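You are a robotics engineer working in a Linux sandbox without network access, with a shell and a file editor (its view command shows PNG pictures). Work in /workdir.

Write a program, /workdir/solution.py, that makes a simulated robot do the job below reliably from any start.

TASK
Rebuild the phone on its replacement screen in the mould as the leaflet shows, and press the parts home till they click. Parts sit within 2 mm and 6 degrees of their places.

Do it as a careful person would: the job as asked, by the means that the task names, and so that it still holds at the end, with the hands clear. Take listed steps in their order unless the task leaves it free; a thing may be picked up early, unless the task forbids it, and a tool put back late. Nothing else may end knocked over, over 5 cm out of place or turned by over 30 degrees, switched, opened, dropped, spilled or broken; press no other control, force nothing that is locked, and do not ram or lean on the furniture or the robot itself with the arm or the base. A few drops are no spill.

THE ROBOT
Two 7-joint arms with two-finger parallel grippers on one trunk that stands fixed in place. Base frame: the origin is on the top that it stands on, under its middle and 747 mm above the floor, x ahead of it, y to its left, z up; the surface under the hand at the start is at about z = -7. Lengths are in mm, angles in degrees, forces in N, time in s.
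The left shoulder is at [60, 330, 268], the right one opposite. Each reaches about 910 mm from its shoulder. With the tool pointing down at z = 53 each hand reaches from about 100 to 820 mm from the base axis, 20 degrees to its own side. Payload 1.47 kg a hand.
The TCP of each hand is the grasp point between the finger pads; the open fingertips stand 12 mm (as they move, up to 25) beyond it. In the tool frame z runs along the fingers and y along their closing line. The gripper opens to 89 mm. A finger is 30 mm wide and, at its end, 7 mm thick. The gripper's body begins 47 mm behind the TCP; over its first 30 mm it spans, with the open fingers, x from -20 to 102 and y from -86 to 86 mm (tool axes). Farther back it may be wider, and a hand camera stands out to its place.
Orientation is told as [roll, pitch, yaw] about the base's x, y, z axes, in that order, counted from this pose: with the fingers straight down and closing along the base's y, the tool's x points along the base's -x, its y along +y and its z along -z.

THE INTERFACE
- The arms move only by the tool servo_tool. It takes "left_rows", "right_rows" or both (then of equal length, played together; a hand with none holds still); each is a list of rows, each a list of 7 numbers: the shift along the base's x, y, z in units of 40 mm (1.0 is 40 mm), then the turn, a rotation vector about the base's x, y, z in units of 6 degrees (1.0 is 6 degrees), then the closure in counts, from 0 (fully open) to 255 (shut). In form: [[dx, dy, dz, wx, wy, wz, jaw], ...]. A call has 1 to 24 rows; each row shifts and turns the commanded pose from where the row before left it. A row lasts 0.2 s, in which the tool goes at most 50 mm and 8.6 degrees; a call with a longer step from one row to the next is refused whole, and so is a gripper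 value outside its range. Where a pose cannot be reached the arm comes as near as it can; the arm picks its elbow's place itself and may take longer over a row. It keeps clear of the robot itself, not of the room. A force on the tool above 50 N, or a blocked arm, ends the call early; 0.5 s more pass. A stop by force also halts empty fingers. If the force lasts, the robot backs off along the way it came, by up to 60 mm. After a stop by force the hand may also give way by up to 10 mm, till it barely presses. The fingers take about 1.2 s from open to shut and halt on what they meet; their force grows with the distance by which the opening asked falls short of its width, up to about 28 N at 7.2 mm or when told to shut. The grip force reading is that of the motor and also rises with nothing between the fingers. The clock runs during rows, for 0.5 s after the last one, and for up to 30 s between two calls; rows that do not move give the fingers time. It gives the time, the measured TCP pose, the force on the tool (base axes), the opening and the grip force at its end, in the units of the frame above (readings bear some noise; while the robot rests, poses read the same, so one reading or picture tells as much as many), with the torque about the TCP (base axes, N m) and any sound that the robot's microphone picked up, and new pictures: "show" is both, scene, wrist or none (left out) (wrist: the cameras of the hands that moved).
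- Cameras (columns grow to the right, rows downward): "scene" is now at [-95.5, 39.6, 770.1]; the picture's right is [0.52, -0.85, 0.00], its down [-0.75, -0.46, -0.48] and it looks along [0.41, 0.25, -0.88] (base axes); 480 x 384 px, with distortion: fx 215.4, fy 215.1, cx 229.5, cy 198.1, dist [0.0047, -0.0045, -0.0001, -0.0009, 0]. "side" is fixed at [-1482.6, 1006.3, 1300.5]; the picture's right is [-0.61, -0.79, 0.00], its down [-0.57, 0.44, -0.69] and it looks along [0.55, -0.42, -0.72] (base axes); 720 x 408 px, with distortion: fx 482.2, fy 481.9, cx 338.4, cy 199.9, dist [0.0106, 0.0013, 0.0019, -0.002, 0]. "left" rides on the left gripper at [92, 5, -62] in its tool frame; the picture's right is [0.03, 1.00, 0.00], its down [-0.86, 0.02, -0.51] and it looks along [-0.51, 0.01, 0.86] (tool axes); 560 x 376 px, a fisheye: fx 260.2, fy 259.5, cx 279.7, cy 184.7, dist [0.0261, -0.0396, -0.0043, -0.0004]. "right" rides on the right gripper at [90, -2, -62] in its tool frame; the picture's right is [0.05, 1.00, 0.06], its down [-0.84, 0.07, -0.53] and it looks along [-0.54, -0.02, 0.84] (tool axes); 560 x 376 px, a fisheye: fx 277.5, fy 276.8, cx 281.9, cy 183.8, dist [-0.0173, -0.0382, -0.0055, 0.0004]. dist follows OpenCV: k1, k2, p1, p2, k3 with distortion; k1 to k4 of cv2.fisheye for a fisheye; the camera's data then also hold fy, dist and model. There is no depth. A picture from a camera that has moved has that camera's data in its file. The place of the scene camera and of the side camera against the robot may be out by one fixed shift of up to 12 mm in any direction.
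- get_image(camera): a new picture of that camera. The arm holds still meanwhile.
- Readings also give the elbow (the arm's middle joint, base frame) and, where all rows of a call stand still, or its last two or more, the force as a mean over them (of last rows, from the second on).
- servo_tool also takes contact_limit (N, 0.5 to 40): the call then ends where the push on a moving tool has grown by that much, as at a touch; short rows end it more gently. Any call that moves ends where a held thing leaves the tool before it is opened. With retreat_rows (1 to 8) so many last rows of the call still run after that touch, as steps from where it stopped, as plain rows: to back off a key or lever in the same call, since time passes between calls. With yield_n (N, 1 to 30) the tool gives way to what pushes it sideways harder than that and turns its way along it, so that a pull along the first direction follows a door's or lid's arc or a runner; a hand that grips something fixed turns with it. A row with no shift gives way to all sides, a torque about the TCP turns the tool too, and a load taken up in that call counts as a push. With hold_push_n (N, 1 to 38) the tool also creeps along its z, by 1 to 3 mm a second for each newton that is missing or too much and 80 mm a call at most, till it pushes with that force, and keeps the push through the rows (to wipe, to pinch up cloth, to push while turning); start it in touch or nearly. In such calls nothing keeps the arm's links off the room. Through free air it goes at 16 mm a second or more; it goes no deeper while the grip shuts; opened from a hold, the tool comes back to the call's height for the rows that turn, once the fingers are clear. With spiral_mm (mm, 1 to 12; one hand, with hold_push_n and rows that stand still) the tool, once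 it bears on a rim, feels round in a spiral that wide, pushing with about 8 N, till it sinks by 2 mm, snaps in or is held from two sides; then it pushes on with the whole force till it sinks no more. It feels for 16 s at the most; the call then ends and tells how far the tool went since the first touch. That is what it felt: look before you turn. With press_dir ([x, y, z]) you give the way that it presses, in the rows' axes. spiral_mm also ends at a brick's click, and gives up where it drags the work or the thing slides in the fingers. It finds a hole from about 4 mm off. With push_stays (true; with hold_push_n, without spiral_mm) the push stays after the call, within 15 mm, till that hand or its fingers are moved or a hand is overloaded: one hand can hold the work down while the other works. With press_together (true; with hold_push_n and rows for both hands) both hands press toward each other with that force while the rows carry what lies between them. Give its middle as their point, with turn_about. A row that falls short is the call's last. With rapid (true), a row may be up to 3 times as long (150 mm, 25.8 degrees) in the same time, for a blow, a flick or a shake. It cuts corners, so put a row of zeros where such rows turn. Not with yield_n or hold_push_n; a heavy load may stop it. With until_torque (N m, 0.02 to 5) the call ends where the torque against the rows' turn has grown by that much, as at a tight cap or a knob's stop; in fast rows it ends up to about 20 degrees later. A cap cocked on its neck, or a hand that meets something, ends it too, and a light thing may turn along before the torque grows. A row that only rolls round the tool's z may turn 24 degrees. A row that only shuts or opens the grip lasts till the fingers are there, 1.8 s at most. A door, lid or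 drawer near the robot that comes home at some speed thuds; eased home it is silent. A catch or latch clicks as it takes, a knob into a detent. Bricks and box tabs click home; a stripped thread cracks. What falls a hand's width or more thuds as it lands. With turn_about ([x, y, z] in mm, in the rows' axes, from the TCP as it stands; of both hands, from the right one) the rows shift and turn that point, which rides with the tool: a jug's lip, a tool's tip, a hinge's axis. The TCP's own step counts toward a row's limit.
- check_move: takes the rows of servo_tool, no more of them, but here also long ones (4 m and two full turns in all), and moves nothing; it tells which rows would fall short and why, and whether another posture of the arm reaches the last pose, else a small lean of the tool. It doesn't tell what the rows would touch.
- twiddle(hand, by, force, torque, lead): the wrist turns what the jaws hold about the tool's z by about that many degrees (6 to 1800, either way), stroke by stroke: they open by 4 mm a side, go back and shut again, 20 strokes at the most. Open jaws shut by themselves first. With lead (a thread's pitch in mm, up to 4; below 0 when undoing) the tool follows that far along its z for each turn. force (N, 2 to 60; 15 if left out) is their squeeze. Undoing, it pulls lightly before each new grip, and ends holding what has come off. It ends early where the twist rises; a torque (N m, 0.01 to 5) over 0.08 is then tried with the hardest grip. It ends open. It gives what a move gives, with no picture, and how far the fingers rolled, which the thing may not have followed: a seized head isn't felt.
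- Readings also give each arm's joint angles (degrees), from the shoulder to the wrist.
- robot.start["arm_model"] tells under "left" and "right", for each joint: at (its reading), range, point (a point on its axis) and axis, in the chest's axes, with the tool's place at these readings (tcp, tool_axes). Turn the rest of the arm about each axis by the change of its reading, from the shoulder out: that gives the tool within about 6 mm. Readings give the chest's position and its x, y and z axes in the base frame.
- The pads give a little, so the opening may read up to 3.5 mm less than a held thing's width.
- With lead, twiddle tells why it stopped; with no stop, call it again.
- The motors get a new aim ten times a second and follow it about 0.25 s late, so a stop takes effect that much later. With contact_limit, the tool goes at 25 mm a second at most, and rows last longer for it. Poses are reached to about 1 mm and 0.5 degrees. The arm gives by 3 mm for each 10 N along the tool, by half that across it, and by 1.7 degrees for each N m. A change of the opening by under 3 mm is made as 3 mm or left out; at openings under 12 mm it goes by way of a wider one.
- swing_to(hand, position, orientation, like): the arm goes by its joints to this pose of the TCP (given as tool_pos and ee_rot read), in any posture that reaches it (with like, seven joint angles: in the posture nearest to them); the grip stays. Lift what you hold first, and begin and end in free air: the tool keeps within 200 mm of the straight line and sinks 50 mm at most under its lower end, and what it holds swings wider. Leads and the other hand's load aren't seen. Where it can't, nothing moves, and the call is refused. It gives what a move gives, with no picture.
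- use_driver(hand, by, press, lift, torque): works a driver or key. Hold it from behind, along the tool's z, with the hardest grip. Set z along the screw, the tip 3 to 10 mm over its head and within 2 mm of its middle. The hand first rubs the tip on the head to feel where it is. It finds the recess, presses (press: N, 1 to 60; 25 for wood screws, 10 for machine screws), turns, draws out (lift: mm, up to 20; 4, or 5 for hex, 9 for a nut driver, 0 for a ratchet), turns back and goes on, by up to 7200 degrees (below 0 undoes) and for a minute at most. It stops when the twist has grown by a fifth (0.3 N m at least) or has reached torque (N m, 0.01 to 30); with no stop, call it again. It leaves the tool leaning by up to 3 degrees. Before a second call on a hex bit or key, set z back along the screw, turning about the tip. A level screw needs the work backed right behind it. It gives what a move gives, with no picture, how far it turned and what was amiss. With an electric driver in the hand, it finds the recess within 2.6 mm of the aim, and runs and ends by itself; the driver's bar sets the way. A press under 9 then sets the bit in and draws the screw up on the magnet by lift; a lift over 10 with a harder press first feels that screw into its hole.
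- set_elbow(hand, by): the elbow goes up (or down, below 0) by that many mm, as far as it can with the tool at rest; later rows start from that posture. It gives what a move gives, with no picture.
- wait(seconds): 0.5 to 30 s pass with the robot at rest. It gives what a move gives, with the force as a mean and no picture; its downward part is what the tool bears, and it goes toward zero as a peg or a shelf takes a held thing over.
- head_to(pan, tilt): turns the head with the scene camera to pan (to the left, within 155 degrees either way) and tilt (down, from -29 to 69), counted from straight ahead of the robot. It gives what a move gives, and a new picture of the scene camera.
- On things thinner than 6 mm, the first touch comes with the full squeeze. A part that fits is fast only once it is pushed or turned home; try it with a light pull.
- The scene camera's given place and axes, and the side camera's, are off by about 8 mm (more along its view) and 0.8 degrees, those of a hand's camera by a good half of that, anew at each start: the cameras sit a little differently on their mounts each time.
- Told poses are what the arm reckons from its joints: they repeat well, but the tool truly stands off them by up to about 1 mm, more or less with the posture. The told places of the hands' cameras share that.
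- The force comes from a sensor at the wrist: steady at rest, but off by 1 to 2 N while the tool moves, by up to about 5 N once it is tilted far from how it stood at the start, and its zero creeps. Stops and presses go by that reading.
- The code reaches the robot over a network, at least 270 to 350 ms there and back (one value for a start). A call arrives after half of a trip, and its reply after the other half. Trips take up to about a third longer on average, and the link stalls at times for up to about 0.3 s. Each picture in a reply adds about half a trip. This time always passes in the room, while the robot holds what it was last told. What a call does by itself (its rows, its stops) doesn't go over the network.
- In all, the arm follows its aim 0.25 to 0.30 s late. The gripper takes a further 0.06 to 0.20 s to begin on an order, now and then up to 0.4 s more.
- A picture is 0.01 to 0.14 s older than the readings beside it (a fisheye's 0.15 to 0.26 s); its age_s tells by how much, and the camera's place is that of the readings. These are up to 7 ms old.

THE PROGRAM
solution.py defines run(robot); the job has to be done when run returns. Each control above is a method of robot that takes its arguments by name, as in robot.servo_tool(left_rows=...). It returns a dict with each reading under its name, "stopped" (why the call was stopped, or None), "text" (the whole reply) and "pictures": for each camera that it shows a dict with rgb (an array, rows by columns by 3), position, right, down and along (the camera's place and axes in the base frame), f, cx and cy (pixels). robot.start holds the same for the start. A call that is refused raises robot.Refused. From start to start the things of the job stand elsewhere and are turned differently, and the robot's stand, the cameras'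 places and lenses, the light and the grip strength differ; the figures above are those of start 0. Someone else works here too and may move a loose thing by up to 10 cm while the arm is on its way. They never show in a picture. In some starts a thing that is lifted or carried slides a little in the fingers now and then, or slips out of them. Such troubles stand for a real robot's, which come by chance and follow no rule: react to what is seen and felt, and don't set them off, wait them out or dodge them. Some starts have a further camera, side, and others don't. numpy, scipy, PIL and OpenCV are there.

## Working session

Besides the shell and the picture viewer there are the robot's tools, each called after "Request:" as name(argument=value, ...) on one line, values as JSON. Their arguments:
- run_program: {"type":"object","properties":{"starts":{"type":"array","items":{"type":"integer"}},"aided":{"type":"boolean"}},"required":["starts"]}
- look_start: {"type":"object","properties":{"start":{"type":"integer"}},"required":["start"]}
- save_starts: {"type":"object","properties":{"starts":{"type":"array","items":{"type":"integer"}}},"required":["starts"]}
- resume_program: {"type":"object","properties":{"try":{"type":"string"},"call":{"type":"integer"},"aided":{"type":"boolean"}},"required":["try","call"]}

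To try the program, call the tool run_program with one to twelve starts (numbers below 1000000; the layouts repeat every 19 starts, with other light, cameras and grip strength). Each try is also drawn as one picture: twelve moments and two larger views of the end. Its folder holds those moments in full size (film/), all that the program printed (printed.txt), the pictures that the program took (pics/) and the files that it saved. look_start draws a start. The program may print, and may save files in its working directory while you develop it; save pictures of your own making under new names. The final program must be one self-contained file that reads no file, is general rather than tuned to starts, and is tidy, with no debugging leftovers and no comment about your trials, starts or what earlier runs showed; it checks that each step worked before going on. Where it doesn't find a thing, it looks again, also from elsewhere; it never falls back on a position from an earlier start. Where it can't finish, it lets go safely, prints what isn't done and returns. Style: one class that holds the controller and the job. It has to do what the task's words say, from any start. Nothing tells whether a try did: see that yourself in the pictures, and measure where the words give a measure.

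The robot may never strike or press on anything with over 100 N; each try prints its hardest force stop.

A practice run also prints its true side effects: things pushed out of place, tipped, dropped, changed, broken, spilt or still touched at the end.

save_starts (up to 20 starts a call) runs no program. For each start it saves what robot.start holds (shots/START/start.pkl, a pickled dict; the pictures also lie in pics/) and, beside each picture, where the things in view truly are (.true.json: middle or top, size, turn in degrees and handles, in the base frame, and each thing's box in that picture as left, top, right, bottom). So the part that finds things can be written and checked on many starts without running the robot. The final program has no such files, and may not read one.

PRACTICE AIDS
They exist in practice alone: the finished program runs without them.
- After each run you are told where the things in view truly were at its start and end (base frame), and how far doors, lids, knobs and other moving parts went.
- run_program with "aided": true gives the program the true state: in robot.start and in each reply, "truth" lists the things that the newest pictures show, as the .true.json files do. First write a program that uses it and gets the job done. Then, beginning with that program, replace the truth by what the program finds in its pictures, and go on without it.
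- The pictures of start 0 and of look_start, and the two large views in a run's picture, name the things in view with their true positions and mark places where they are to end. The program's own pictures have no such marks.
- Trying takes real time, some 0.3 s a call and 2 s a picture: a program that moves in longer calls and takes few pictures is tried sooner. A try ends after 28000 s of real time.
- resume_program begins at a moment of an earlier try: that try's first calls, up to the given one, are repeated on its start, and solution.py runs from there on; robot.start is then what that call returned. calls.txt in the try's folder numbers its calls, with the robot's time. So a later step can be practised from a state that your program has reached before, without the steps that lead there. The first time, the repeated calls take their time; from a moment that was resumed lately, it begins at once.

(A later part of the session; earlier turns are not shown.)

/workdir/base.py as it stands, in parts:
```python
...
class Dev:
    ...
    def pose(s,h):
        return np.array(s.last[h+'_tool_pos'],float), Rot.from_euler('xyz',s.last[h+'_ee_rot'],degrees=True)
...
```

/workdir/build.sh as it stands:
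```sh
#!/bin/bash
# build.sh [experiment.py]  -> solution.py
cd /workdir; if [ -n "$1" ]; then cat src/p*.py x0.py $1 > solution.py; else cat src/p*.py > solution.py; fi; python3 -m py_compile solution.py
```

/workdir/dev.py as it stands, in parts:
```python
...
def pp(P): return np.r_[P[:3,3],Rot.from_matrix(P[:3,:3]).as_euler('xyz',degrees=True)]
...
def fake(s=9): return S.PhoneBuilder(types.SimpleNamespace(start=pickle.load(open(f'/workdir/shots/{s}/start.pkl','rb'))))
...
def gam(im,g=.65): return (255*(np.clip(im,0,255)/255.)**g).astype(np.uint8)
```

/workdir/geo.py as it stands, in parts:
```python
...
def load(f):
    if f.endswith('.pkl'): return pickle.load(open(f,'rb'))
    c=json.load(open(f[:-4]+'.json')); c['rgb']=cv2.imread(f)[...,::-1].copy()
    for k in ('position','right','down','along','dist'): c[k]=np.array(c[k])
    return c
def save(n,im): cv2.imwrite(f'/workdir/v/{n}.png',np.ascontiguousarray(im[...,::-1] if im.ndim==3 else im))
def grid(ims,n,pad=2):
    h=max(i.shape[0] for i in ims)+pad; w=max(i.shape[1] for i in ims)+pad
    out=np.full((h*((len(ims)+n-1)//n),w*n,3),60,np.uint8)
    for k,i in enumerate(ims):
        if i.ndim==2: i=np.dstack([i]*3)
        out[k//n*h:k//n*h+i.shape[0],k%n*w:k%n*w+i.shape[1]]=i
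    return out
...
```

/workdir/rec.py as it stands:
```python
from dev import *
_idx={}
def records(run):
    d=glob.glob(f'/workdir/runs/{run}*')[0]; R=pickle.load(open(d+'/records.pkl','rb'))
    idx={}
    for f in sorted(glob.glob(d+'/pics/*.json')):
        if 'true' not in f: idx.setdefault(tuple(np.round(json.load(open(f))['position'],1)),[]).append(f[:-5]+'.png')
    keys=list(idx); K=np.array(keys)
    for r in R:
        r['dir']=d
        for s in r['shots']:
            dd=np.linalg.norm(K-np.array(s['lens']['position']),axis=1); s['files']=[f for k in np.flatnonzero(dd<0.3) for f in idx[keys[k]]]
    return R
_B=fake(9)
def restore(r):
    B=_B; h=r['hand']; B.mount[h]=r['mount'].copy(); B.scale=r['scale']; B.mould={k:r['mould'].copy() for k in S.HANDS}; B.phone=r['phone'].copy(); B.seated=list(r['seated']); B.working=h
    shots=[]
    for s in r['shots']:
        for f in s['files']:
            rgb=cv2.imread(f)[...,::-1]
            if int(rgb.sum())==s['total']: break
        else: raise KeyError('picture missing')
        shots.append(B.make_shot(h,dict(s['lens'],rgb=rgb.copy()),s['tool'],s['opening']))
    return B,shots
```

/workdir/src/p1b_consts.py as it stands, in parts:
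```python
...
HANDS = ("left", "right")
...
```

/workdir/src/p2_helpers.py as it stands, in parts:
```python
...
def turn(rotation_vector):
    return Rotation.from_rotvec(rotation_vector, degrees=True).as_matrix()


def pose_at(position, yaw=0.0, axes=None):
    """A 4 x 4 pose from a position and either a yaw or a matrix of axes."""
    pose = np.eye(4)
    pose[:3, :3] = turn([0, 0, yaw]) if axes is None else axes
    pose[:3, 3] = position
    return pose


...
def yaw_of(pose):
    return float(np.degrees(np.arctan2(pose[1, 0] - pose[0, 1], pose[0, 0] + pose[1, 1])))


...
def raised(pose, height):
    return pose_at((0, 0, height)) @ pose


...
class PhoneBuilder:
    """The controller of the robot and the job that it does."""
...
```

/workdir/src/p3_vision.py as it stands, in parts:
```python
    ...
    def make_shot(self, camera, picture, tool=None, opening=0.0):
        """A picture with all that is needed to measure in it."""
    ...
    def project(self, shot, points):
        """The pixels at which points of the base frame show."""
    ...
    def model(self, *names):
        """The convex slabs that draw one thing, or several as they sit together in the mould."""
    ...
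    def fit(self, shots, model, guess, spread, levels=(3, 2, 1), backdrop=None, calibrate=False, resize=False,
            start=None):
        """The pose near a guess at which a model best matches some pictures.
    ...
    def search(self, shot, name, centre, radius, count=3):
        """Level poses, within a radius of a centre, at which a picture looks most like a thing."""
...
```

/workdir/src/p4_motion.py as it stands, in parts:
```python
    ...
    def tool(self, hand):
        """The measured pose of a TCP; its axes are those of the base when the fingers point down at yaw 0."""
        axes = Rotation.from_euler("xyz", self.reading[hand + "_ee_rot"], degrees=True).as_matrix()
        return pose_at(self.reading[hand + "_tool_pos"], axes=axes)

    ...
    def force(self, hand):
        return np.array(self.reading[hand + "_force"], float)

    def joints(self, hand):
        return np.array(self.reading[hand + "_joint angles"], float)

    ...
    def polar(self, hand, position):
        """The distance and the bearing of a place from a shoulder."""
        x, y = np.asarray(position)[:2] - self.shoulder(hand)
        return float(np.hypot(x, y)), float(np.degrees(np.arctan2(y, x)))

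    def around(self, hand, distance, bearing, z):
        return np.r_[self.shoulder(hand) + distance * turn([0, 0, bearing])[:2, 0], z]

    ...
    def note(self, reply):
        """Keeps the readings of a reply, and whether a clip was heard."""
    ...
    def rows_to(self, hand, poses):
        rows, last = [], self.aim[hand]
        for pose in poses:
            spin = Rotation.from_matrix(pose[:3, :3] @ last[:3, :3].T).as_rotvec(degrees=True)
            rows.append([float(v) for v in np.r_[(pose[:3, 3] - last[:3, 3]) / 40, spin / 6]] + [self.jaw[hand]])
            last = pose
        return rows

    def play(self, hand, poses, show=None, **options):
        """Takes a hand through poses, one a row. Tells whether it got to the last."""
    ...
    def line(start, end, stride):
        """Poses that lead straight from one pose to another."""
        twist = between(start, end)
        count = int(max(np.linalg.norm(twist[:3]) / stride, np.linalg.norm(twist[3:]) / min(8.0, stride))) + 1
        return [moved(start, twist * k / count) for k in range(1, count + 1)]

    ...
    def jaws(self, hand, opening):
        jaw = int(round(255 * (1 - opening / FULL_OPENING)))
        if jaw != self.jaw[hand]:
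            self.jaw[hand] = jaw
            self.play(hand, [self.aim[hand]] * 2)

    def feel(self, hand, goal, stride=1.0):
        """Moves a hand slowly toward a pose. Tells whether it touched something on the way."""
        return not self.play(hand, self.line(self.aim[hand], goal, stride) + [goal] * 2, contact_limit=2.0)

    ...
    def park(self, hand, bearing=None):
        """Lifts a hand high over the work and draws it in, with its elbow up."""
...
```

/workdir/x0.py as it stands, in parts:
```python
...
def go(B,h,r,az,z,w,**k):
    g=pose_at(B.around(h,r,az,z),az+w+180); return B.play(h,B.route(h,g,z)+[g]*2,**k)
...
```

Request:
run_program(starts=[3,8,1,13,6,12], aided=true)

```text
start 3: the program ran to its end; ended at 257 s after 80 calls; force stops 0; side effects: none; picture: runs/030_start3/film.png
truly, at the start (base frame, mm): replacement screen middle [144.0, -64.0, 12.0], turned 135.0 degrees; small earpiece middle [428.0, 350.0, 13.0], turned -137.0 degrees; coin motor middle [439.0, 237.0, 13.0], turned 48.0 degrees; middle frame middle [81.0, -135.0, 13.0], turned 140.0 degrees; green main board middle [503.0, 304.0, 13.0], turned -148.0 degrees; square camera middle [388.0, 313.0, 14.0], turned 47.0 degrees; blue socket board middle [517.0, 433.0, 13.0], turned 41.0 degrees; black loudspeaker middle [471.0, 389.0, 13.0], turned 65.0 degrees; flat battery middle [571.0, 358.0, 14.0], turned 21.0 degrees; steel shield middle [470.0, 269.0, 13.0], turned -161.0 degrees; blue rear cover middle [213.0, 10.0, 10.0], turned 140.0 degrees; leaflet middle [582.0, 71.0, 122.0], turned -137.0 degrees; component rest middle [483.0, 340.0, 4.0], turned -137.0 degrees
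truly, at the end (base frame, mm): replacement screen middle [144.0, -64.0, 12.0], turned 135.0 degrees; small earpiece middle [428.0, 350.0, 13.0], turned -137.0 degrees; middle frame middle [81.0, -135.0, 13.0], turned 140.0 degrees; green main board middle [503.0, 304.0, 13.0], turned -148.0 degrees; square camera middle [388.0, 313.0, 14.0], turned 47.0 degrees; blue socket board middle [517.0, 433.0, 13.0], turned 41.0 degrees; black loudspeaker middle [471.0, 389.0, 13.0], turned 65.0 degrees; flat battery middle [571.0, 358.0, 14.0], turned 21.0 degrees; steel shield middle [470.0, 269.0, 13.0], turned -161.0 degrees; blue rear cover middle [213.0, 10.0, 10.0], turned 140.0 degrees; shell rest middle [147.0, -60.0, 4.0], turned -133.0 degrees; leaflet middle [582.0, 71.0, 122.0], turned -137.0 degrees; component rest middle [483.0, 340.0, 4.0], turned -137.0 degrees
scene [300. 174.  15.] -131 0.89
cal right [0.89, 0.89, 0.92, 0.9, 0.89, 0.84] [294.27 175.57  19.1 ] -130.56 [ 3.74  1.24 -9.43  0.19  0.09  0.11] 1.0324 0.81
cal left [0.91, 0.89, 0.9, 0.87, 0.89, 0.9] [294.19 175.93  18.97] -130.19 [ 4.66  3.53  6.32 -0.38  0.21  0.26] 1.0251 0.81

start 8: the program crashed; ended at 88 s after 35 calls; force stops 0; side effects: none; picture: runs/030_start8/film.png
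truly, at the start (base frame, mm): replacement screen middle [223.0, 601.0, 16.0], turned -1.0 degrees; small earpiece middle [144.0, 4.0, 16.0], turned 75.0 degrees; coin motor middle [144.0, -54.0, 16.0], turned 76.0 degrees; middle frame middle [220.0, 517.0, 17.0], turned -23.0 degrees; green main board middle [236.0, 28.0, 15.0], turned -103.0 degrees; square camera middle [239.0, -63.0, 17.0], turned -77.0 degrees; blue socket board middle [143.0, 126.0, 15.0], turned -74.0 degrees; black loudspeaker middle [144.0, 62.0, 16.0], turned 81.0 degrees; flat battery middle [241.0, 113.0, 16.0], turned 114.0 degrees; steel shield middle [239.0, -16.0, 15.0], turned 100.0 degrees; blue rear cover middle [231.0, 686.0, 14.0], turned 179.0 degrees; leaflet middle [464.0, 173.0, 142.0], turned -100.0 degrees; component rest middle [190.0, 37.0, 7.0], turned -89.0 degrees; shell rest middle [227.0, 603.0, 7.0], turned -93.0 degrees
truly, at the end (base frame, mm): replacement screen middle [223.0, 601.0, 16.0], turned -1.0 degrees; middle frame middle [220.0, 517.0, 17.0], turned -23.0 degrees; green main board middle [236.0, 28.0, 15.0], turned -103.0 degrees; square camera middle [239.0, -63.0, 17.0], turned -77.0 degrees; blue socket board middle [143.0, 126.0, 15.0], turned -74.0 degrees; black loudspeaker middle [144.0, 62.0, 16.0], turned 81.0 degrees; flat battery middle [241.0, 113.0, 16.0], turned 114.0 degrees; steel shield middle [239.0, -16.0, 15.0], turned 100.0 degrees; blue rear cover middle [231.0, 686.0, 14.0], turned 179.0 degrees; leaflet middle [464.0, 173.0, 142.0], turned -100.0 degrees; component rest middle [190.0, 37.0, 7.0], turned -89.0 degrees; shell rest middle [227.0, 603.0, 7.0], turned -93.0 degrees
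scene [208. 303.  15.] -92 0.89
cal right [0.47, 0.89, 0.88, 0.12, 0.81, 0.81] [196.79 282.62  19.93] -91.87 [ 1.4   1.4  -6.01 -0.13  0.16  0.24] 0.9688 0.75
     | 55.6 right hand out of reach, approached as far as the arm can: row 3 (row 3: the arm would meet the other arm; short by 13.0 mm and 0.0 degrees)
     | 56.8 right hand out of reach, approached as far as the arm can: row 1 (row 1: the arm would meet the other arm; short by 20.0 mm and 0.0 degrees)
     | 57.9 left hand out of reach, approached as far as the arm can: row 1 (row 1: the arm would meet the other arm; short by 38.0 mm and 1.0 degrees)
     | 61.0 left hand out of reach, approached as far as the arm can: row 1 (row 1: the arm would meet the other arm; short by 38.0 mm and 2.0 degrees)
     | 64.0 left hand out of reach, approached as far as the arm can: row 1 (row 1: the arm would meet the other arm; short by 39.0 mm and 6.0 degrees)
     | 67.1 left hand out of reach, approached as far as the arm can: row 1 (row 1: the arm would meet the other arm; short by 24.0 mm and 7.0 degrees)
     | 70.0 left hand out of reach, approached as far as the arm can: row 1 (row 1: the arm would meet the other arm; short by 16.0 mm and 7.0 degrees)
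     | 73.1 left hand out of reach, approached as far as the arm can: row 1 (row 1: the arm would meet the other arm; short by 15.0 mm and 7.0 degrees)
cal left [0.86, 0.86, 0.86, 0.86, 0.86, 0.85]      | 79.7 left hand out of reach, approached as far as the arm can: row 1 (row 1: the arm would meet the other arm; short by 40.0 mm and 1.0 degrees)
Traceback (most recent call last):
  File "solution.py", line 1303, in run
    B.calibrate(hand); truth(B)
    ~~~~~~~~~~~^^^^^^
  File "solution.py", line 843, in calibrate
    error = self.pad_height(hand) - match.pose[2, 3]
            ~~~~~~~~~~~~~~~^^^^^^
  File "solution.py", line 858, in pad_height
    raise RuntimeError(f"the {hand} hand does not feel the mould")
RuntimeError: the left hand does not feel the mould

start 1: the program ran to its end; ended at 252 s after 81 calls; force stops 0; side effects: none; picture: runs/030_start1/film.png
truly, at the start (base frame, mm): replacement screen middle [155.0, 113.0, 8.0], turned 47.0 degrees; small earpiece middle [358.0, -386.0, 7.0], turned -53.0 degrees; coin motor middle [387.0, -443.0, 8.0], turned -78.0 degrees; middle frame middle [197.0, 28.0, 9.0], turned 29.0 degrees; green main board middle [426.0, -315.0, 7.0], turned -48.0 degrees; square camera middle [476.0, -417.0, 8.0], turned -56.0 degrees; blue socket board middle [297.0, -265.0, 7.0], turned -62.0 degrees; black loudspeaker middle [328.0, -322.0, 7.0], turned 113.0 degrees; flat battery middle [385.0, -226.0, 8.0], turned 135.0 degrees; steel shield middle [449.0, -370.0, 7.0], turned 107.0 degrees; blue rear cover middle [102.0, 182.0, 6.0], turned -153.0 degrees; leaflet middle [519.0, -27.0, 117.0], turned -49.0 degrees; component rest middle [382.0, -332.0, -1.0], turned -63.0 degrees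; shell rest middle [150.0, 109.0, -1.0], turned -58.0 degrees
truly, at the end (base frame, mm): replacement screen middle [155.0, 113.0, 8.0], turned 47.0 degrees; middle frame middle [197.0, 28.0, 9.0], turned 29.0 degrees; green main board middle [426.0, -315.0, 7.0], turned -48.0 degrees; blue socket board middle [297.0, -265.0, 7.0], turned -62.0 degrees; black loudspeaker middle [328.0, -322.0, 7.0], turned 113.0 degrees; flat battery middle [385.0, -226.0, 8.0], turned 135.0 degrees; steel shield middle [449.0, -370.0, 7.0], turned 107.0 degrees; blue rear cover middle [102.0, 182.0, 6.0], turned -153.0 degrees; shell rest middle [150.0, 109.0, -1.0], turned -58.0 degrees; battery carton middle [224.0, 461.0, 51.0], turned -32.0 degrees; battery carton middle [233.0, 456.0, 91.0], turned -26.0 degrees; battery carton middle [233.0, 456.0, 11.0], turned -25.0 degrees
scene [264. -92.  15.] -51 0.84
cal left [0.88, 0.21, 0.86, 0.84, 0.87, 0.14] [258.34 -86.07  12.47] -49.91 [ -0.28  -3.7  -11.35  -0.25   0.25   0.27] 0.9831 0.78
cal right [0.89, 0.85, 0.87, 0.87, 0.87, 0.9] [258.58 -85.68  12.47] -49.85 [-0.64 -1.91 -3.43 -0.18 -0.2  -0.05] 0.9803 0.8

start 13: the program crashed; ended at 107 s after 31 calls; force stops 0; side effects: none; picture: runs/030_start13/film.png
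truly, at the start (base frame, mm): replacement screen middle [257.0, 383.0, 6.0], turned -7.0 degrees; small earpiece middle [219.0, -52.0, 8.0], turned -85.0 degrees; coin motor middle [224.0, -108.0, 8.0], turned -71.0 degrees; middle frame middle [234.0, 484.0, 7.0], turned 17.0 degrees; green main board middle [298.0, -17.0, 8.0], turned -85.0 degrees; square camera middle [305.0, -113.0, 9.0], turned -63.0 degrees; blue socket board middle [210.0, 68.0, 8.0], turned -67.0 degrees; black loudspeaker middle [211.0, 10.0, 8.0], turned -74.0 degrees; flat battery middle [292.0, 70.0, 9.0], turned -90.0 degrees; steel shield middle [303.0, -67.0, 8.0], turned 86.0 degrees; blue rear cover middle [207.0, 578.0, 4.0], turned -164.0 degrees; leaflet middle [470.0, 100.0, 118.0], turned -86.0 degrees; component rest middle [257.0, -15.0, -1.0], turned -85.0 degrees; shell rest middle [234.0, 479.0, -2.0], turned -76.0 degrees
truly, at the end (base frame, mm): replacement screen middle [257.0, 383.0, 6.0], turned -7.0 degrees; small earpiece middle [219.0, -52.0, 8.0], turned -85.0 degrees; middle frame middle [234.0, 484.0, 7.0], turned 17.0 degrees; green main board middle [298.0, -17.0, 8.0], turned -85.0 degrees; square camera middle [305.0, -113.0, 9.0], turned -63.0 degrees; blue socket board middle [210.0, 68.0, 8.0], turned -67.0 degrees; black loudspeaker middle [211.0, 10.0, 8.0], turned -74.0 degrees; flat battery middle [292.0, 70.0, 9.0], turned -90.0 degrees; steel shield middle [303.0, -67.0, 8.0], turned 86.0 degrees; blue rear cover middle [207.0, 578.0, 4.0], turned -164.0 degrees; component rest middle [257.0, -15.0, -1.0], turned -85.0 degrees; shell rest middle [234.0, 479.0, -2.0], turned -76.0 degrees; leaflet middle [470.0, 100.0, 118.0], turned -86.0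 degrees
scene [175. 246.  15.] -92 0.91
cal right [0.87, 0.88, 0.9, 0.57, 0.86, 0.85] [186.37 232.27  12.77] -92.85 [ 1.58  3.77 -3.72 -0.17  0.05 -0.23] 1.0136 0.78
cal left [0.89, 0.84, 0.84, 0.83, 0.87, 0.87] Traceback (most recent call last):
  File "<frozen runpy>", line 203, in _run_module_as_main
  File "<frozen runpy>", line 88, in _run_code
  File "solution.py", line 1303, in run
    B.calibrate(hand); truth(B)
    ~~~~~~~~~~~^^^^^^
  File "solution.py", line 843, in calibrate
    error = self.pad_height(hand) - match.pose[2, 3]
            ~~~~~~~~~~~~~~~^^^^^^
  File "solution.py", line 858, in pad_height
    raise RuntimeError(f"the {hand} hand does not feel the mould")
RuntimeError: the left hand does not feel the mould

start 6: the program ran to its end; ended at 253 s after 80 calls; force stops 0; side effects: none; picture: runs/030_start6/film.png
truly, at the start (base frame, mm): replacement screen middle [251.0, -127.0, 13.0], turned -159.0 degrees; coin motor middle [282.0, 452.0, 15.0], turned 105.0 degrees; middle frame middle [235.0, -38.0, 14.0], turned 19.0 degrees; green main board middle [293.0, 555.0, 14.0], turned -87.0 degrees; square camera middle [194.0, 476.0, 16.0], turned -90.0 degrees; blue socket board middle [206.0, 670.0, 14.0], turned 69.0 degrees; black loudspeaker middle [204.0, 608.0, 15.0], turned -92.0 degrees; flat battery middle [300.0, 651.0, 15.0], turned 75.0 degrees; steel shield middle [288.0, 509.0, 14.0], turned 90.0 degrees; blue rear cover middle [226.0, 55.0, 11.0], turned 13.0 degrees; leaflet middle [583.0, 167.0, 124.0], turned -101.0 degrees; shell rest middle [239.0, -37.0, 5.0], turned -85.0 degrees; component rest middle [246.0, 569.0, 6.0], turned -95.0 degrees
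truly, at the end (base frame, mm): replacement screen middle [251.0, -127.0, 13.0], turned -159.0 degrees; small earpiece middle [196.0, 537.0, 15.0], turned -95.0 degrees; coin motor middle [282.0, 452.0, 15.0], turned 105.0 degrees; middle frame middle [235.0, -38.0, 14.0], turned 19.0 degrees; green main board middle [293.0, 555.0, 14.0], turned -87.0 degrees; square camera middle [194.0, 476.0, 16.0], turned -90.0 degrees; blue socket board middle [206.0, 670.0, 14.0], turned 69.0 degrees; black loudspeaker middle [204.0, 608.0, 15.0], turned -92.0 degrees; flat battery middle [300.0, 651.0, 15.0], turned 75.0 degrees; steel shield middle [288.0, 509.0, 14.0], turned 90.0 degrees; blue rear cover middle [226.0, 55.0, 11.0], turned 13.0 degrees; shell rest middle [239.0, -37.0, 5.0], turned -85.0 degrees; leaflet middle [583.0, 167.0, 124.0], turned -101.0 degrees
scene [291. 267.  15.] -95 0.91
cal right [0.89, 0.89, 0.9, 0.88, 0.86, 0.87] [289.69 265.75  19.91] -95.18 [-2.95  1.29 -8.99  0.01  0.51  0.02] 1.0307 0.79
cal left [0.89, 0.88, 0.9, 0.88, 0.88, 0.88] [289.88 265.59  20.09] -95.48 [-0.23 -0.91  2.77 -0.3  -0.05  0.08] 1.0264 0.81

start 12: the program ran to its end; ended at 254 s after 78 calls; force stops 0; side effects: none; picture: runs/030_start12/film.png
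truly, at the start (base frame, mm): replacement screen middle [222.0, 268.0, 10.0], turned -164.0 degrees; small earpiece middle [203.0, -302.0, 11.0], turned 72.0 degrees; coin motor middle [272.0, -401.0, 11.0], turned 65.0 degrees; middle frame middle [221.0, 176.0, 10.0], turned -4.0 degrees; green main board middle [300.0, -304.0, 10.0], turned -104.0 degrees; square camera middle [183.0, -359.0, 12.0], turned 91.0 degrees; blue socket board middle [242.0, -182.0, 10.0], turned -110.0 degrees; black loudspeaker middle [221.0, -238.0, 11.0], turned 62.0 degrees; flat battery middle [322.0, -219.0, 11.0], turned 95.0 degrees; steel shield middle [280.0, -348.0, 10.0], turned -117.0 degrees; blue rear cover middle [219.0, 371.0, 7.0], turned 6.0 degrees; leaflet middle [572.0, -26.0, 117.0], turned -94.0 degrees; component rest middle [257.0, -283.0, 2.0], turned -107.0 degrees; shell rest middle [223.0, 272.0, 1.0], turned -88.0 degrees
truly, at the end (base frame, mm): replacement screen middle [222.0, 268.0, 10.0], turned -164.0 degrees; middle frame middle [221.0, 176.0, 10.0], turned -4.0 degrees; green main board middle [300.0, -304.0, 10.0], turned -104.0 degrees; blue socket board middle [242.0, -182.0, 10.0], turned -110.0 degrees; black loudspeaker middle [221.0, -238.0, 11.0], turned 62.0 degrees; flat battery middle [322.0, -219.0, 11.0], turned 95.0 degrees; steel shield middle [280.0, -348.0, 10.0], turned -117.0 degrees; blue rear cover middle [219.0, 371.0, 7.0], turned 6.0 degrees; shell rest middle [223.0, 272.0, 1.0], turned -88.0 degrees; battery carton middle [595.0, 529.0, 92.0], turned -77.0 degrees; battery carton middle [595.0, 529.0, 14.0], turned -76.0 degrees; battery carton middle [594.0, 538.0, 53.0], turned -83.0 degrees
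scene [277.  46.  15.] -88 0.87
cal right [0.88, 0.88, 0.88, 0.83, 0.85, 0.84] [263.53  39.57  16.09] -88.76 [ 1.34  0.47  2.24 -0.44  0.4   0.44] 1.0148 0.8
cal left [0.9, 0.87, 0.87, 0.85, 0.88, 0.89] [263.72  39.17  15.62] -88.79 [ 2.58 -1.54 -8.45 -0.06 -0.2   0.26] 1.0132 0.8
```

```bash
cd /workdir && tail -8 runs/030_start13/calls.txt; ls runs/030_start13/film | tail -3; python3 - <<'E'
import cv2
im=cv2.imread('/workdir/runs/030_start13/film.png'); cv2.imwrite('/workdir/v/a.png',im[400:])
E
```

```text
24 76.9 s servo_tool
25 80.5 s servo_tool
26 84.0 s servo_tool
27 89.0 s servo_tool
28 94.7 s servo_tool
29 98.9 s servo_tool
30 104.6 s servo_tool
31 106.7 s servo_tool
09_84s.png
10_105s.png
11_107s.png
```

View /workdir/v/a.png

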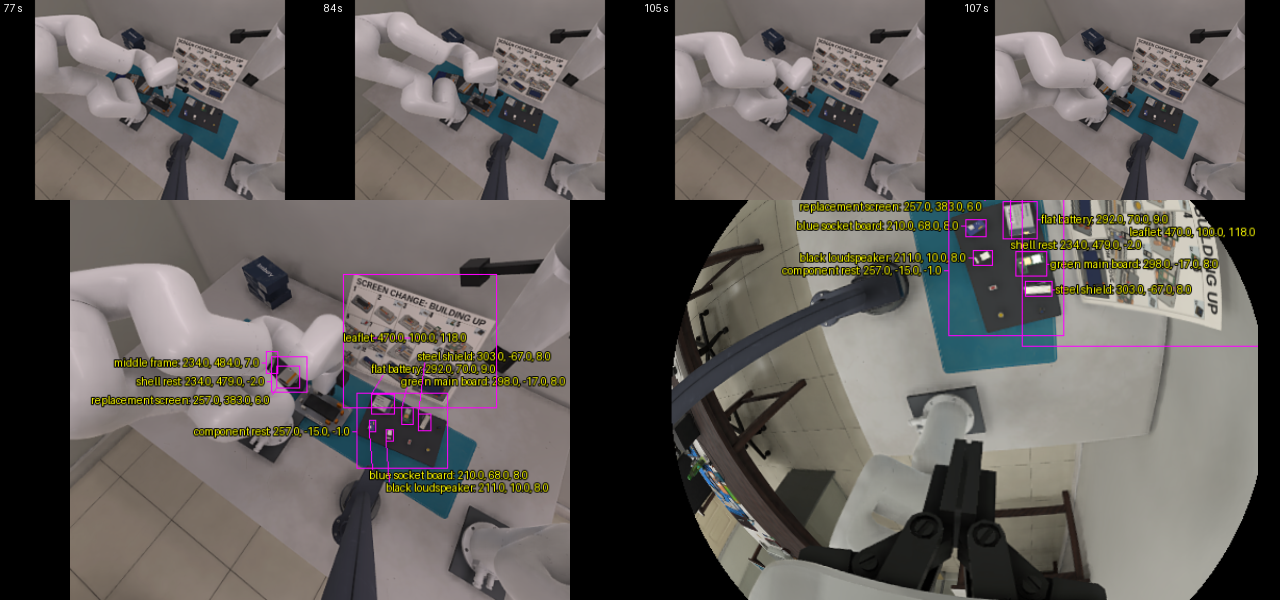

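```bash
cd /workdir && cat > t8.py <<'E'
from dev import *
run,h='030_start13','left'
B=fake(3); fs=sorted(glob.glob(f'runs/{run}/pics/*_{h}.png'))[-6:]; sh=[B.make_shot(h,load(f)) for f in fs]; B.scale=1.0136
c=np.array([186,232,12.8])
for s in sh:
    pk=B.search(s,'mould',c,60,2); m=B.fit([s],B.model('mould'),pk[0].pose,(10,10,10,.01,.01,8),(6,3)); print([round(p.score,2) for p in pk],pp(m.pose),round(m.likeness,2))
E
python3 t8.py; cat > t9.py <<'E'
from rec import *
ims=[]
for run in ('029_start10','029_start18','029_start5','030_start3','030_start1/','030_start6','030_start12'):
    R=records(run.rstrip('/')) if not run.endswith('/') else records('030_start[1]')
    for r in R:
        if r['name']=='camera':
            B,sh=restore(r)
            for s in sh:
                u,v=B.project(s,r['pose'][:3,3]).round().astype(int); im=s.lens['rgb'][v-26:v+20,u-23:u+23]
                ims.append(cv2.resize(gam(im*1.8,.8),None,fx=4,fy=4,interpolation=cv2.INTER_CUBIC))
save('a',grid(ims,7))
E
sed -i "s#d=glob.glob(f'/workdir/runs/{run}\*')\[0\]#d=sorted(glob.glob(f'/workdir/runs/{run}*'))[0]#" rec.py; python3 t9.py
```

```text
[0.76] [189.74 232.25  15.48  -0.    -0.   -93.51] 0.89
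[0.65] [189.64 228.92  15.77  -0.     0.   -93.49] 0.85
[0.67] [187.66 229.06  15.87  -0.    -0.   -93.53] 0.86
[0.65, 0.31] [185.58 230.01  16.67  -0.    -0.   -93.53] 0.86
[0.69] [184.29 233.92  15.51  -0.    -0.   -93.37] 0.87
[0.72] [186.71 234.99  15.41  -0.    -0.   -93.07] 0.87
```

View /workdir/v/a.png

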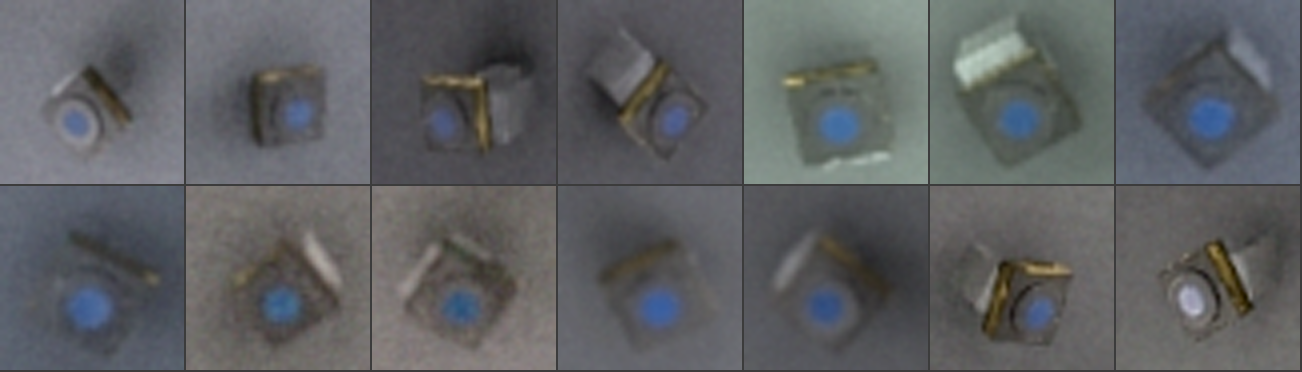

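```bash
cd /workdir && cp e.py e_collect.py && cat > e.py <<'E'
def run(robot):
    B=PhoneBuilder(robot); h='left'; B.jaw[h]=255
    print(pp(B.tool(h)),B.joints(h),B.force(h))
    for k in range(6):
        t=B.feel(h,raised(B.aim[h],-10),2.0); print(t,pp(B.tool(h)),B.force(h))
        if t: break
E
./build.sh e.py
```

```text
(no output)
```

Request:
resume_program(try="030_start13", call=29)

```text
start 13: the program ran to its end; ended at 114 s after 6 calls; force stops 0; side effects: none; picture: runs/031_start13/film.png
truly, at the start (base frame, mm): replacement screen middle [257.0, 383.0, 6.0], turned -7.0 degrees; small earpiece middle [219.0, -52.0, 8.0], turned -85.0 degrees; coin motor middle [224.0, -108.0, 8.0], turned -71.0 degrees; middle frame middle [234.0, 484.0, 7.0], turned 17.0 degrees; green main board middle [298.0, -17.0, 8.0], turned -85.0 degrees; square camera middle [305.0, -113.0, 9.0], turned -63.0 degrees; blue socket board middle [210.0, 68.0, 8.0], turned -67.0 degrees; black loudspeaker middle [211.0, 10.0, 8.0], turned -74.0 degrees; flat battery middle [292.0, 70.0, 9.0], turned -90.0 degrees; steel shield middle [303.0, -67.0, 8.0], turned 86.0 degrees; blue rear cover middle [207.0, 578.0, 4.0], turned -164.0 degrees; leaflet middle [470.0, 100.0, 118.0], turned -86.0 degrees; component rest middle [257.0, -15.0, -1.0], turned -85.0 degrees; shell rest middle [234.0, 479.0, -2.0], turned -76.0 degrees
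truly, at the end (base frame, mm): replacement screen middle [257.0, 383.0, 6.0], turned -7.0 degrees; middle frame middle [234.0, 484.0, 7.0], turned 17.0 degrees; green main board middle [298.0, -17.0, 8.0], turned -85.0 degrees; square camera middle [305.0, -113.0, 9.0], turned -63.0 degrees; blue socket board middle [210.0, 68.0, 8.0], turned -67.0 degrees; black loudspeaker middle [211.0, 10.0, 8.0], turned -74.0 degrees; flat battery middle [292.0, 70.0, 9.0], turned -90.0 degrees; steel shield middle [303.0, -67.0, 8.0], turned 86.0 degrees; blue rear cover middle [207.0, 578.0, 4.0], turned -164.0 degrees; component rest middle [257.0, -15.0, -1.0], turned -85.0 degrees; shell rest middle [234.0, 479.0, -2.0], turned -76.0 degrees; leaflet middle [470.0, 100.0, 118.0], turned -86.0 degrees
[231.3 228.4  65.1  -0.1  -0.2 -92.6] [ 15.4 -44.8  24.7 180.8  25.4  44.1 102. ] [ 0.  -0.3 -0.3]
False [231.3 228.7  61.9  -0.1  -0.2 -92.6] [-0.4  0.3 -0.5]
False [231.2 228.7  61.9  -0.1  -0.2 -92.6] [-0.3  0.2 -0.4]
False [231.2 228.7  61.9  -0.1  -0.2 -92.6] [-0.2  0.1 -0.3]
False [231.2 228.7  61.9  -0.1  -0.2 -92.6] [-0.2  0.2 -0.4]
False [231.2 228.7  61.9  -0.1  -0.2 -92.6] [-0.3  0.  -0.4]
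False [231.2 228.7  61.9  -0.1  -0.2 -92.6] [-0.4  0.  -0.6]
```

```bash
cd /workdir && cat > e.py <<'E'
def run(robot):
    B=PhoneBuilder(robot); h='left'; B.jaw[h]=255
    def say(t): print(t,pp(B.tool(h))[:3],B.joints(h)[2:4],[l for l in B.reading['text'].split('\n') if not l.startswith(('left_','right_','chest','head','clock'))])
    top=B.aim[h].copy()
    say(B.feel(h,raised(B.aim[h],-10),2.0))
    B.aim[h]=B.tool(h)
    say(B.play(h,B.line(B.aim[h],raised(top,-10),2.0)+[raised(top,-10)]*2)); B.aim[h]=B.tool(h)
    say(B.play(h,B.line(B.aim[h],raised(top,-25),6.0)+[raised(top,-25)]*2)); B.aim[h]=B.tool(h)
    say(B.feel(h,raised(B.aim[h],-8),1.0)); B.aim[h]=B.tool(h)
    say(B.feel(h,raised(B.aim[h],-14),5.0))
E
./build.sh e.py
```

```text
(no output)
```

Request:
resume_program(try="030_start13", call=29)

```text
start 13: the program ran to its end; ended at 109 s after 5 calls; force stops 0; side effects: none; picture: runs/032_start13/film.png
truly, at the start (base frame, mm): replacement screen middle [257.0, 383.0, 6.0], turned -7.0 degrees; small earpiece middle [219.0, -52.0, 8.0], turned -85.0 degrees; coin motor middle [224.0, -108.0, 8.0], turned -71.0 degrees; middle frame middle [234.0, 484.0, 7.0], turned 17.0 degrees; green main board middle [298.0, -17.0, 8.0], turned -85.0 degrees; square camera middle [305.0, -113.0, 9.0], turned -63.0 degrees; blue socket board middle [210.0, 68.0, 8.0], turned -67.0 degrees; black loudspeaker middle [211.0, 10.0, 8.0], turned -74.0 degrees; flat battery middle [292.0, 70.0, 9.0], turned -90.0 degrees; steel shield middle [303.0, -67.0, 8.0], turned 86.0 degrees; blue rear cover middle [207.0, 578.0, 4.0], turned -164.0 degrees; leaflet middle [470.0, 100.0, 118.0], turned -86.0 degrees; component rest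 middle [257.0, -15.0, -1.0], turned -85.0 degrees; shell rest middle [234.0, 479.0, -2.0], turned -76.0 degrees
truly, at the end (base frame, mm): replacement screen middle [257.0, 383.0, 6.0], turned -7.0 degrees; small earpiece middle [219.0, -52.0, 8.0], turned -85.0 degrees; coin motor middle [224.0, -108.0, 8.0], turned -71.0 degrees; middle frame middle [234.0, 484.0, 7.0], turned 17.0 degrees; green main board middle [298.0, -17.0, 8.0], turned -85.0 degrees; blue socket board middle [210.0, 68.0, 8.0], turned -67.0 degrees; black loudspeaker middle [211.0, 10.0, 8.0], turned -74.0 degrees; flat battery middle [292.0, 70.0, 9.0], turned -90.0 degrees; steel shield middle [303.0, -67.0, 8.0], turned 86.0 degrees; blue rear cover middle [207.0, 578.0, 4.0], turned -164.0 degrees; component rest middle [257.0, -15.0, -1.0], turned -85.0 degrees; shell rest middle [234.0, 479.0, -2.0], turned -76.0 degrees; leaflet middle [470.0, 100.0, 118.0], turned -86.0 degrees
False [231.3 228.7  61.9] [ 23.  181.2] ["left joints allow a turn about the tool's z of: [280.0, 0.0]"]
True [231.2 228.7  61.9] [ 23.  181.2] ["left joints allow a turn about the tool's z of: [280.0, 0.0]"]
     | 104.4 left hand out of reach, approached as far as the arm can: row 1 (row 1: the arm would meet the robot's body; short by 6.0 mm and 0.0 degrees)
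False [231.2 228.7  61.9] [ 23.  181.2] ["left hand out of reach, approached as far as the arm can: row 1 (row 1: the arm would meet the robot's body; short by 6.0 mm and 0.0 degrees)", "left joints allow a turn about the tool's z of: [280.0, 0.0]"]
False [231.2 228.7  61.9] [ 23.  181.2] ["left joints allow a turn about the tool's z of: [280.0, 0.0]"]
     | 108.6 left hand out of reach, approached as far as the arm can: row 1 (row 1: the arm would meet the robot's body; short by 5.0 mm and 0.0 degrees)
True [231.2 228.7  61.9] [ 23.  181.2] ["left hand out of reach, approached as far as the arm can: row 1 (row 1: the arm would meet the robot's body; short by 5.0 mm and 0.0 degrees)", "left joints allow a turn about the tool's z of: [280.0, 0.0]"]
```

```bash
cd /workdir
cat > e.py <<'E'
def run(robot):
    B=PhoneBuilder(robot); B.note=lambda r:setattr(B,'reading',r) or r
    for h in HANDS: B.park(h)
    h='left'; B.park('right',0); B.jaws(h,64)
    def P(r,z,w,l=0): return pose_at(B.around(h,r,0,z),axes=turn([0,l,0])@turn([0,0,w+180]))
    def chk(w):
        o=[]
        for l,rs in ((0,(208,200,190,180,170)),(5,(186,178,165,155)),(10,(162,155,145,135)),(15,(140,130,120)),(20,(118,108))):
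            q=[]
            for r in rs:
                poses=[P(a,65,w,min(l,7*(k+1))) for k,a in enumerate(np.linspace(225,r,10))]+[P(r,z,w,l) for z in range(60,14,-5)]
                t=robot.check_move(**{h+'_rows':B.rows_to(h,poses)})['text']
                m=re.search(r'row (\d+)',t.split('\n')[0]); q.append('%d%s'%(poses[int(m[1])-1][2,3],'b' if 'body' in t else 'j' if 'joint' in t else '?') if m else 'ok')
            o.append(' '.join(q))
        return '%d: %s'%(B.joints(h)[2],' | '.join(o))
    go(B,h,260,0,200,0); go(B,h,235,0,65,0)
    for w in (90,0,-90):
        go(B,h,235,0,65,w); print(w,chk(w))
    go(B,h,235,0,65,0); B.note(robot.set_elbow(hand=h,by=200)); print(0,chk(0))
    for by in (-20,-30):
        B.note(robot.set_elbow(hand=h,by=by)); print(0,chk(0))
E
./build.sh e.py
```

```text
(no output)
```

Request:
run_program(starts=[9], aided=true)

```text
start 9: the program ran to its end; ended at 74 s after 123 calls; force stops 0; side effects: none; picture: runs/033_start9/film.png
truly, at the start (base frame, mm): replacement screen middle [357.0, 187.0, 11.0], turned 38.0 degrees; small earpiece middle [220.0, -326.0, 12.0], turned -82.0 degrees; coin motor middle [217.0, -382.0, 12.0], turned -84.0 degrees; middle frame middle [310.0, 268.0, 12.0], turned -134.0 degrees; green main board middle [313.0, -304.0, 11.0], turned -95.0 degrees; square camera middle [304.0, -399.0, 13.0], turned -93.0 degrees; blue socket board middle [222.0, -269.0, 11.0], turned 85.0 degrees; black loudspeaker middle [228.0, -203.0, 12.0], turned -89.0 degrees; flat battery middle [319.0, -217.0, 12.0], turned 86.0 degrees; steel shield middle [309.0, -351.0, 11.0], turned -94.0 degrees; blue rear cover middle [248.0, 343.0, 9.0], turned 34.0 degrees; leaflet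 middle [544.0, -41.0, 128.0], turned -90.0 degrees
truly, at the end (base frame, mm): replacement screen middle [357.0, 187.0, 11.0], turned 38.0 degrees; middle frame middle [310.0, 268.0, 12.0], turned -134.0 degrees; green main board middle [313.0, -304.0, 11.0], turned -95.0 degrees; blue socket board middle [222.0, -269.0, 11.0], turned 85.0 degrees; black loudspeaker middle [228.0, -203.0, 12.0], turned -89.0 degrees; flat battery middle [319.0, -217.0, 12.0], turned 86.0 degrees; steel shield middle [309.0, -351.0, 11.0], turned -94.0 degrees; blue rear cover middle [248.0, 343.0, 9.0], turned 34.0 degrees; shell rest middle [305.0, 267.0, 3.0], turned -55.0 degrees; battery carton middle [593.0, 417.0, 91.0], turned -140.0 degrees; battery carton middle [593.0, 417.0, 15.0], turned -139.0 degrees; battery carton middle [600.0, 423.0, 53.0], turned -146.0 degrees; leaflet middle [544.0, -41.0, 128.0], turned -90.0 degrees
90 43: ok ok ok ok 35j | ok ok 35b 35b | ok ok 30b 65b | 20b 65b 65b | 65b 65b
0 25: ok ok ok ok 30j | ok ok ok ok | ok ok ok ok | ok ok ok | ok ok
-90 3: ok ok ok ok 35j | ok ok ok 30b | ok ok 30b 65j | 20b 65b 65b | 65b 65b
0 10: ok ok ok ok 30j | ok ok ok ok | ok ok ok ok | ok ok ok | ok ok
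0 40: ok ok ok ok 30j | ok ok 35b ok | ok ok ok ok | ok ok ok | ok ok
0 -57: ok ok ok ok 30j | ok ok ok ok | ok ok ok ok | ok ok ok | ok ok
```

```bash
cd /workdir && cat > e.py <<'E'
def run(robot):
    B=PhoneBuilder(robot); h='left'; B.jaw[h]=255; B.note=lambda r:setattr(B,'reading',r) or r
    def chk(tag,poses):
        t=robot.check_move(**{h+'_rows':B.rows_to(h,poses)})['text']
        m=re.search(r'row (\d+)',t.split('\n')[0]); print(tag,'%d%s'%(poses[int(m[1])-1][2,3],'b' if 'body' in t else 'j' if 'joint' in t else '?') if m else 'ok',end='; ')
    def down(p): return [raised(p,-z) for z in range(5,46,5)]
    a=B.aim[h].copy(); r,az=B.polar(h,a[:3,3])
    def all():
        print('\n',B.joints(h),end=' ')
        for rr in (208,204,r,194,188,180):
            p=pose_at(B.around(h,rr,az,65),yaw_of(a)); chk('r%d'%rr,B.line(B.aim[h],p,6)+down(p))
    all()
    for d in (-40,-100,40):
        p=a@pose_at((0,0,0),d); chk('w%+d'%d,B.line(a,p,8)+down(p))
    for d in (30,-20):
        p=pose_at(B.around(h,r,az+d,65),yaw_of(a)+d); chk('az%+d'%d,[pose_at(B.around(h,r,az+d*k/8,65),yaw_of(a)+d*k/8) for k in range(1,9)]+down(p))
    for by in (-10,-20,-20):
        B.note(robot.set_elbow(hand=h,by=by)); all()
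    B.aim[h]=B.tool(h); print(B.feel(h,raised(a,-45),2.0),pp(B.tool(h)),B.joints(h))
E
./build.sh e.py
```

```text
(no output)
```

Request:
resume_program(try="030_start13", call=29)

```text
start 13: the program ran to its end; ended at 119 s after 34 calls; force stops 0; side effects: none; picture: runs/034_start13/film.png
truly, at the start (base frame, mm): replacement screen middle [257.0, 383.0, 6.0], turned -7.0 degrees; small earpiece middle [219.0, -52.0, 8.0], turned -85.0 degrees; coin motor middle [224.0, -108.0, 8.0], turned -71.0 degrees; middle frame middle [234.0, 484.0, 7.0], turned 17.0 degrees; green main board middle [298.0, -17.0, 8.0], turned -85.0 degrees; square camera middle [305.0, -113.0, 9.0], turned -63.0 degrees; blue socket board middle [210.0, 68.0, 8.0], turned -67.0 degrees; black loudspeaker middle [211.0, 10.0, 8.0], turned -74.0 degrees; flat battery middle [292.0, 70.0, 9.0], turned -90.0 degrees; steel shield middle [303.0, -67.0, 8.0], turned 86.0 degrees; blue rear cover middle [207.0, 578.0, 4.0], turned -164.0 degrees; leaflet middle [470.0, 100.0, 118.0], turned -86.0 degrees; component rest middle [257.0, -15.0, -1.0], turned -85.0 degrees; shell rest middle [234.0, 479.0, -2.0], turned -76.0 degrees
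truly, at the end (base frame, mm): replacement screen middle [257.0, 383.0, 6.0], turned -7.0 degrees; small earpiece middle [219.0, -52.0, 8.0], turned -85.0 degrees; coin motor middle [224.0, -108.0, 8.0], turned -71.0 degrees; middle frame middle [234.0, 484.0, 7.0], turned 17.0 degrees; green main board middle [298.0, -17.0, 8.0], turned -85.0 degrees; blue socket board middle [210.0, 68.0, 8.0], turned -67.0 degrees; black loudspeaker middle [211.0, 10.0, 8.0], turned -74.0 degrees; flat battery middle [292.0, 70.0, 9.0], turned -90.0 degrees; steel shield middle [303.0, -67.0, 8.0], turned 86.0 degrees; blue rear cover middle [207.0, 578.0, 4.0], turned -164.0 degrees; component rest middle [257.0, -15.0, -1.0], turned -85.0 degrees; shell rest middle [234.0, 479.0, -2.0], turned -76.0 degrees; leaflet middle [470.0, 100.0, 118.0], turned -86.0 degrees

 [ 15.4 -44.8  24.7 180.8  25.4  44.1 102. ] r208 ok; r204 40b; r199 60b; r194 65b; r188 65b; r180 65b; w-40 55b; w-100 60b; w+40 55b; az+30 55b; az-20 55b; 
 [ 15.4 -44.8  24.7 180.9  25.4  44.1 102. ] r208 ok; r204 40b; r199 60b; r194 65b; r188 65b; r180 65b; 
 [ 15.4 -44.8  24.7 180.9  25.4  44.1 102. ] r208 ok; r204 40b; r199 60b; r194 65b; r188 65b; r180 65b; 
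 [ 15.4 -44.8  24.7 180.9  25.4  44.1 102. ] r208 ok; r204 40b; r199 60b; r194 65b; r188 65b; r180 65b; False [231.5 228.7  61.7  -0.1  -0.2 -92.6] [ 16.7 -43.3  23.  181.1  23.9  42.3 103.1]
```

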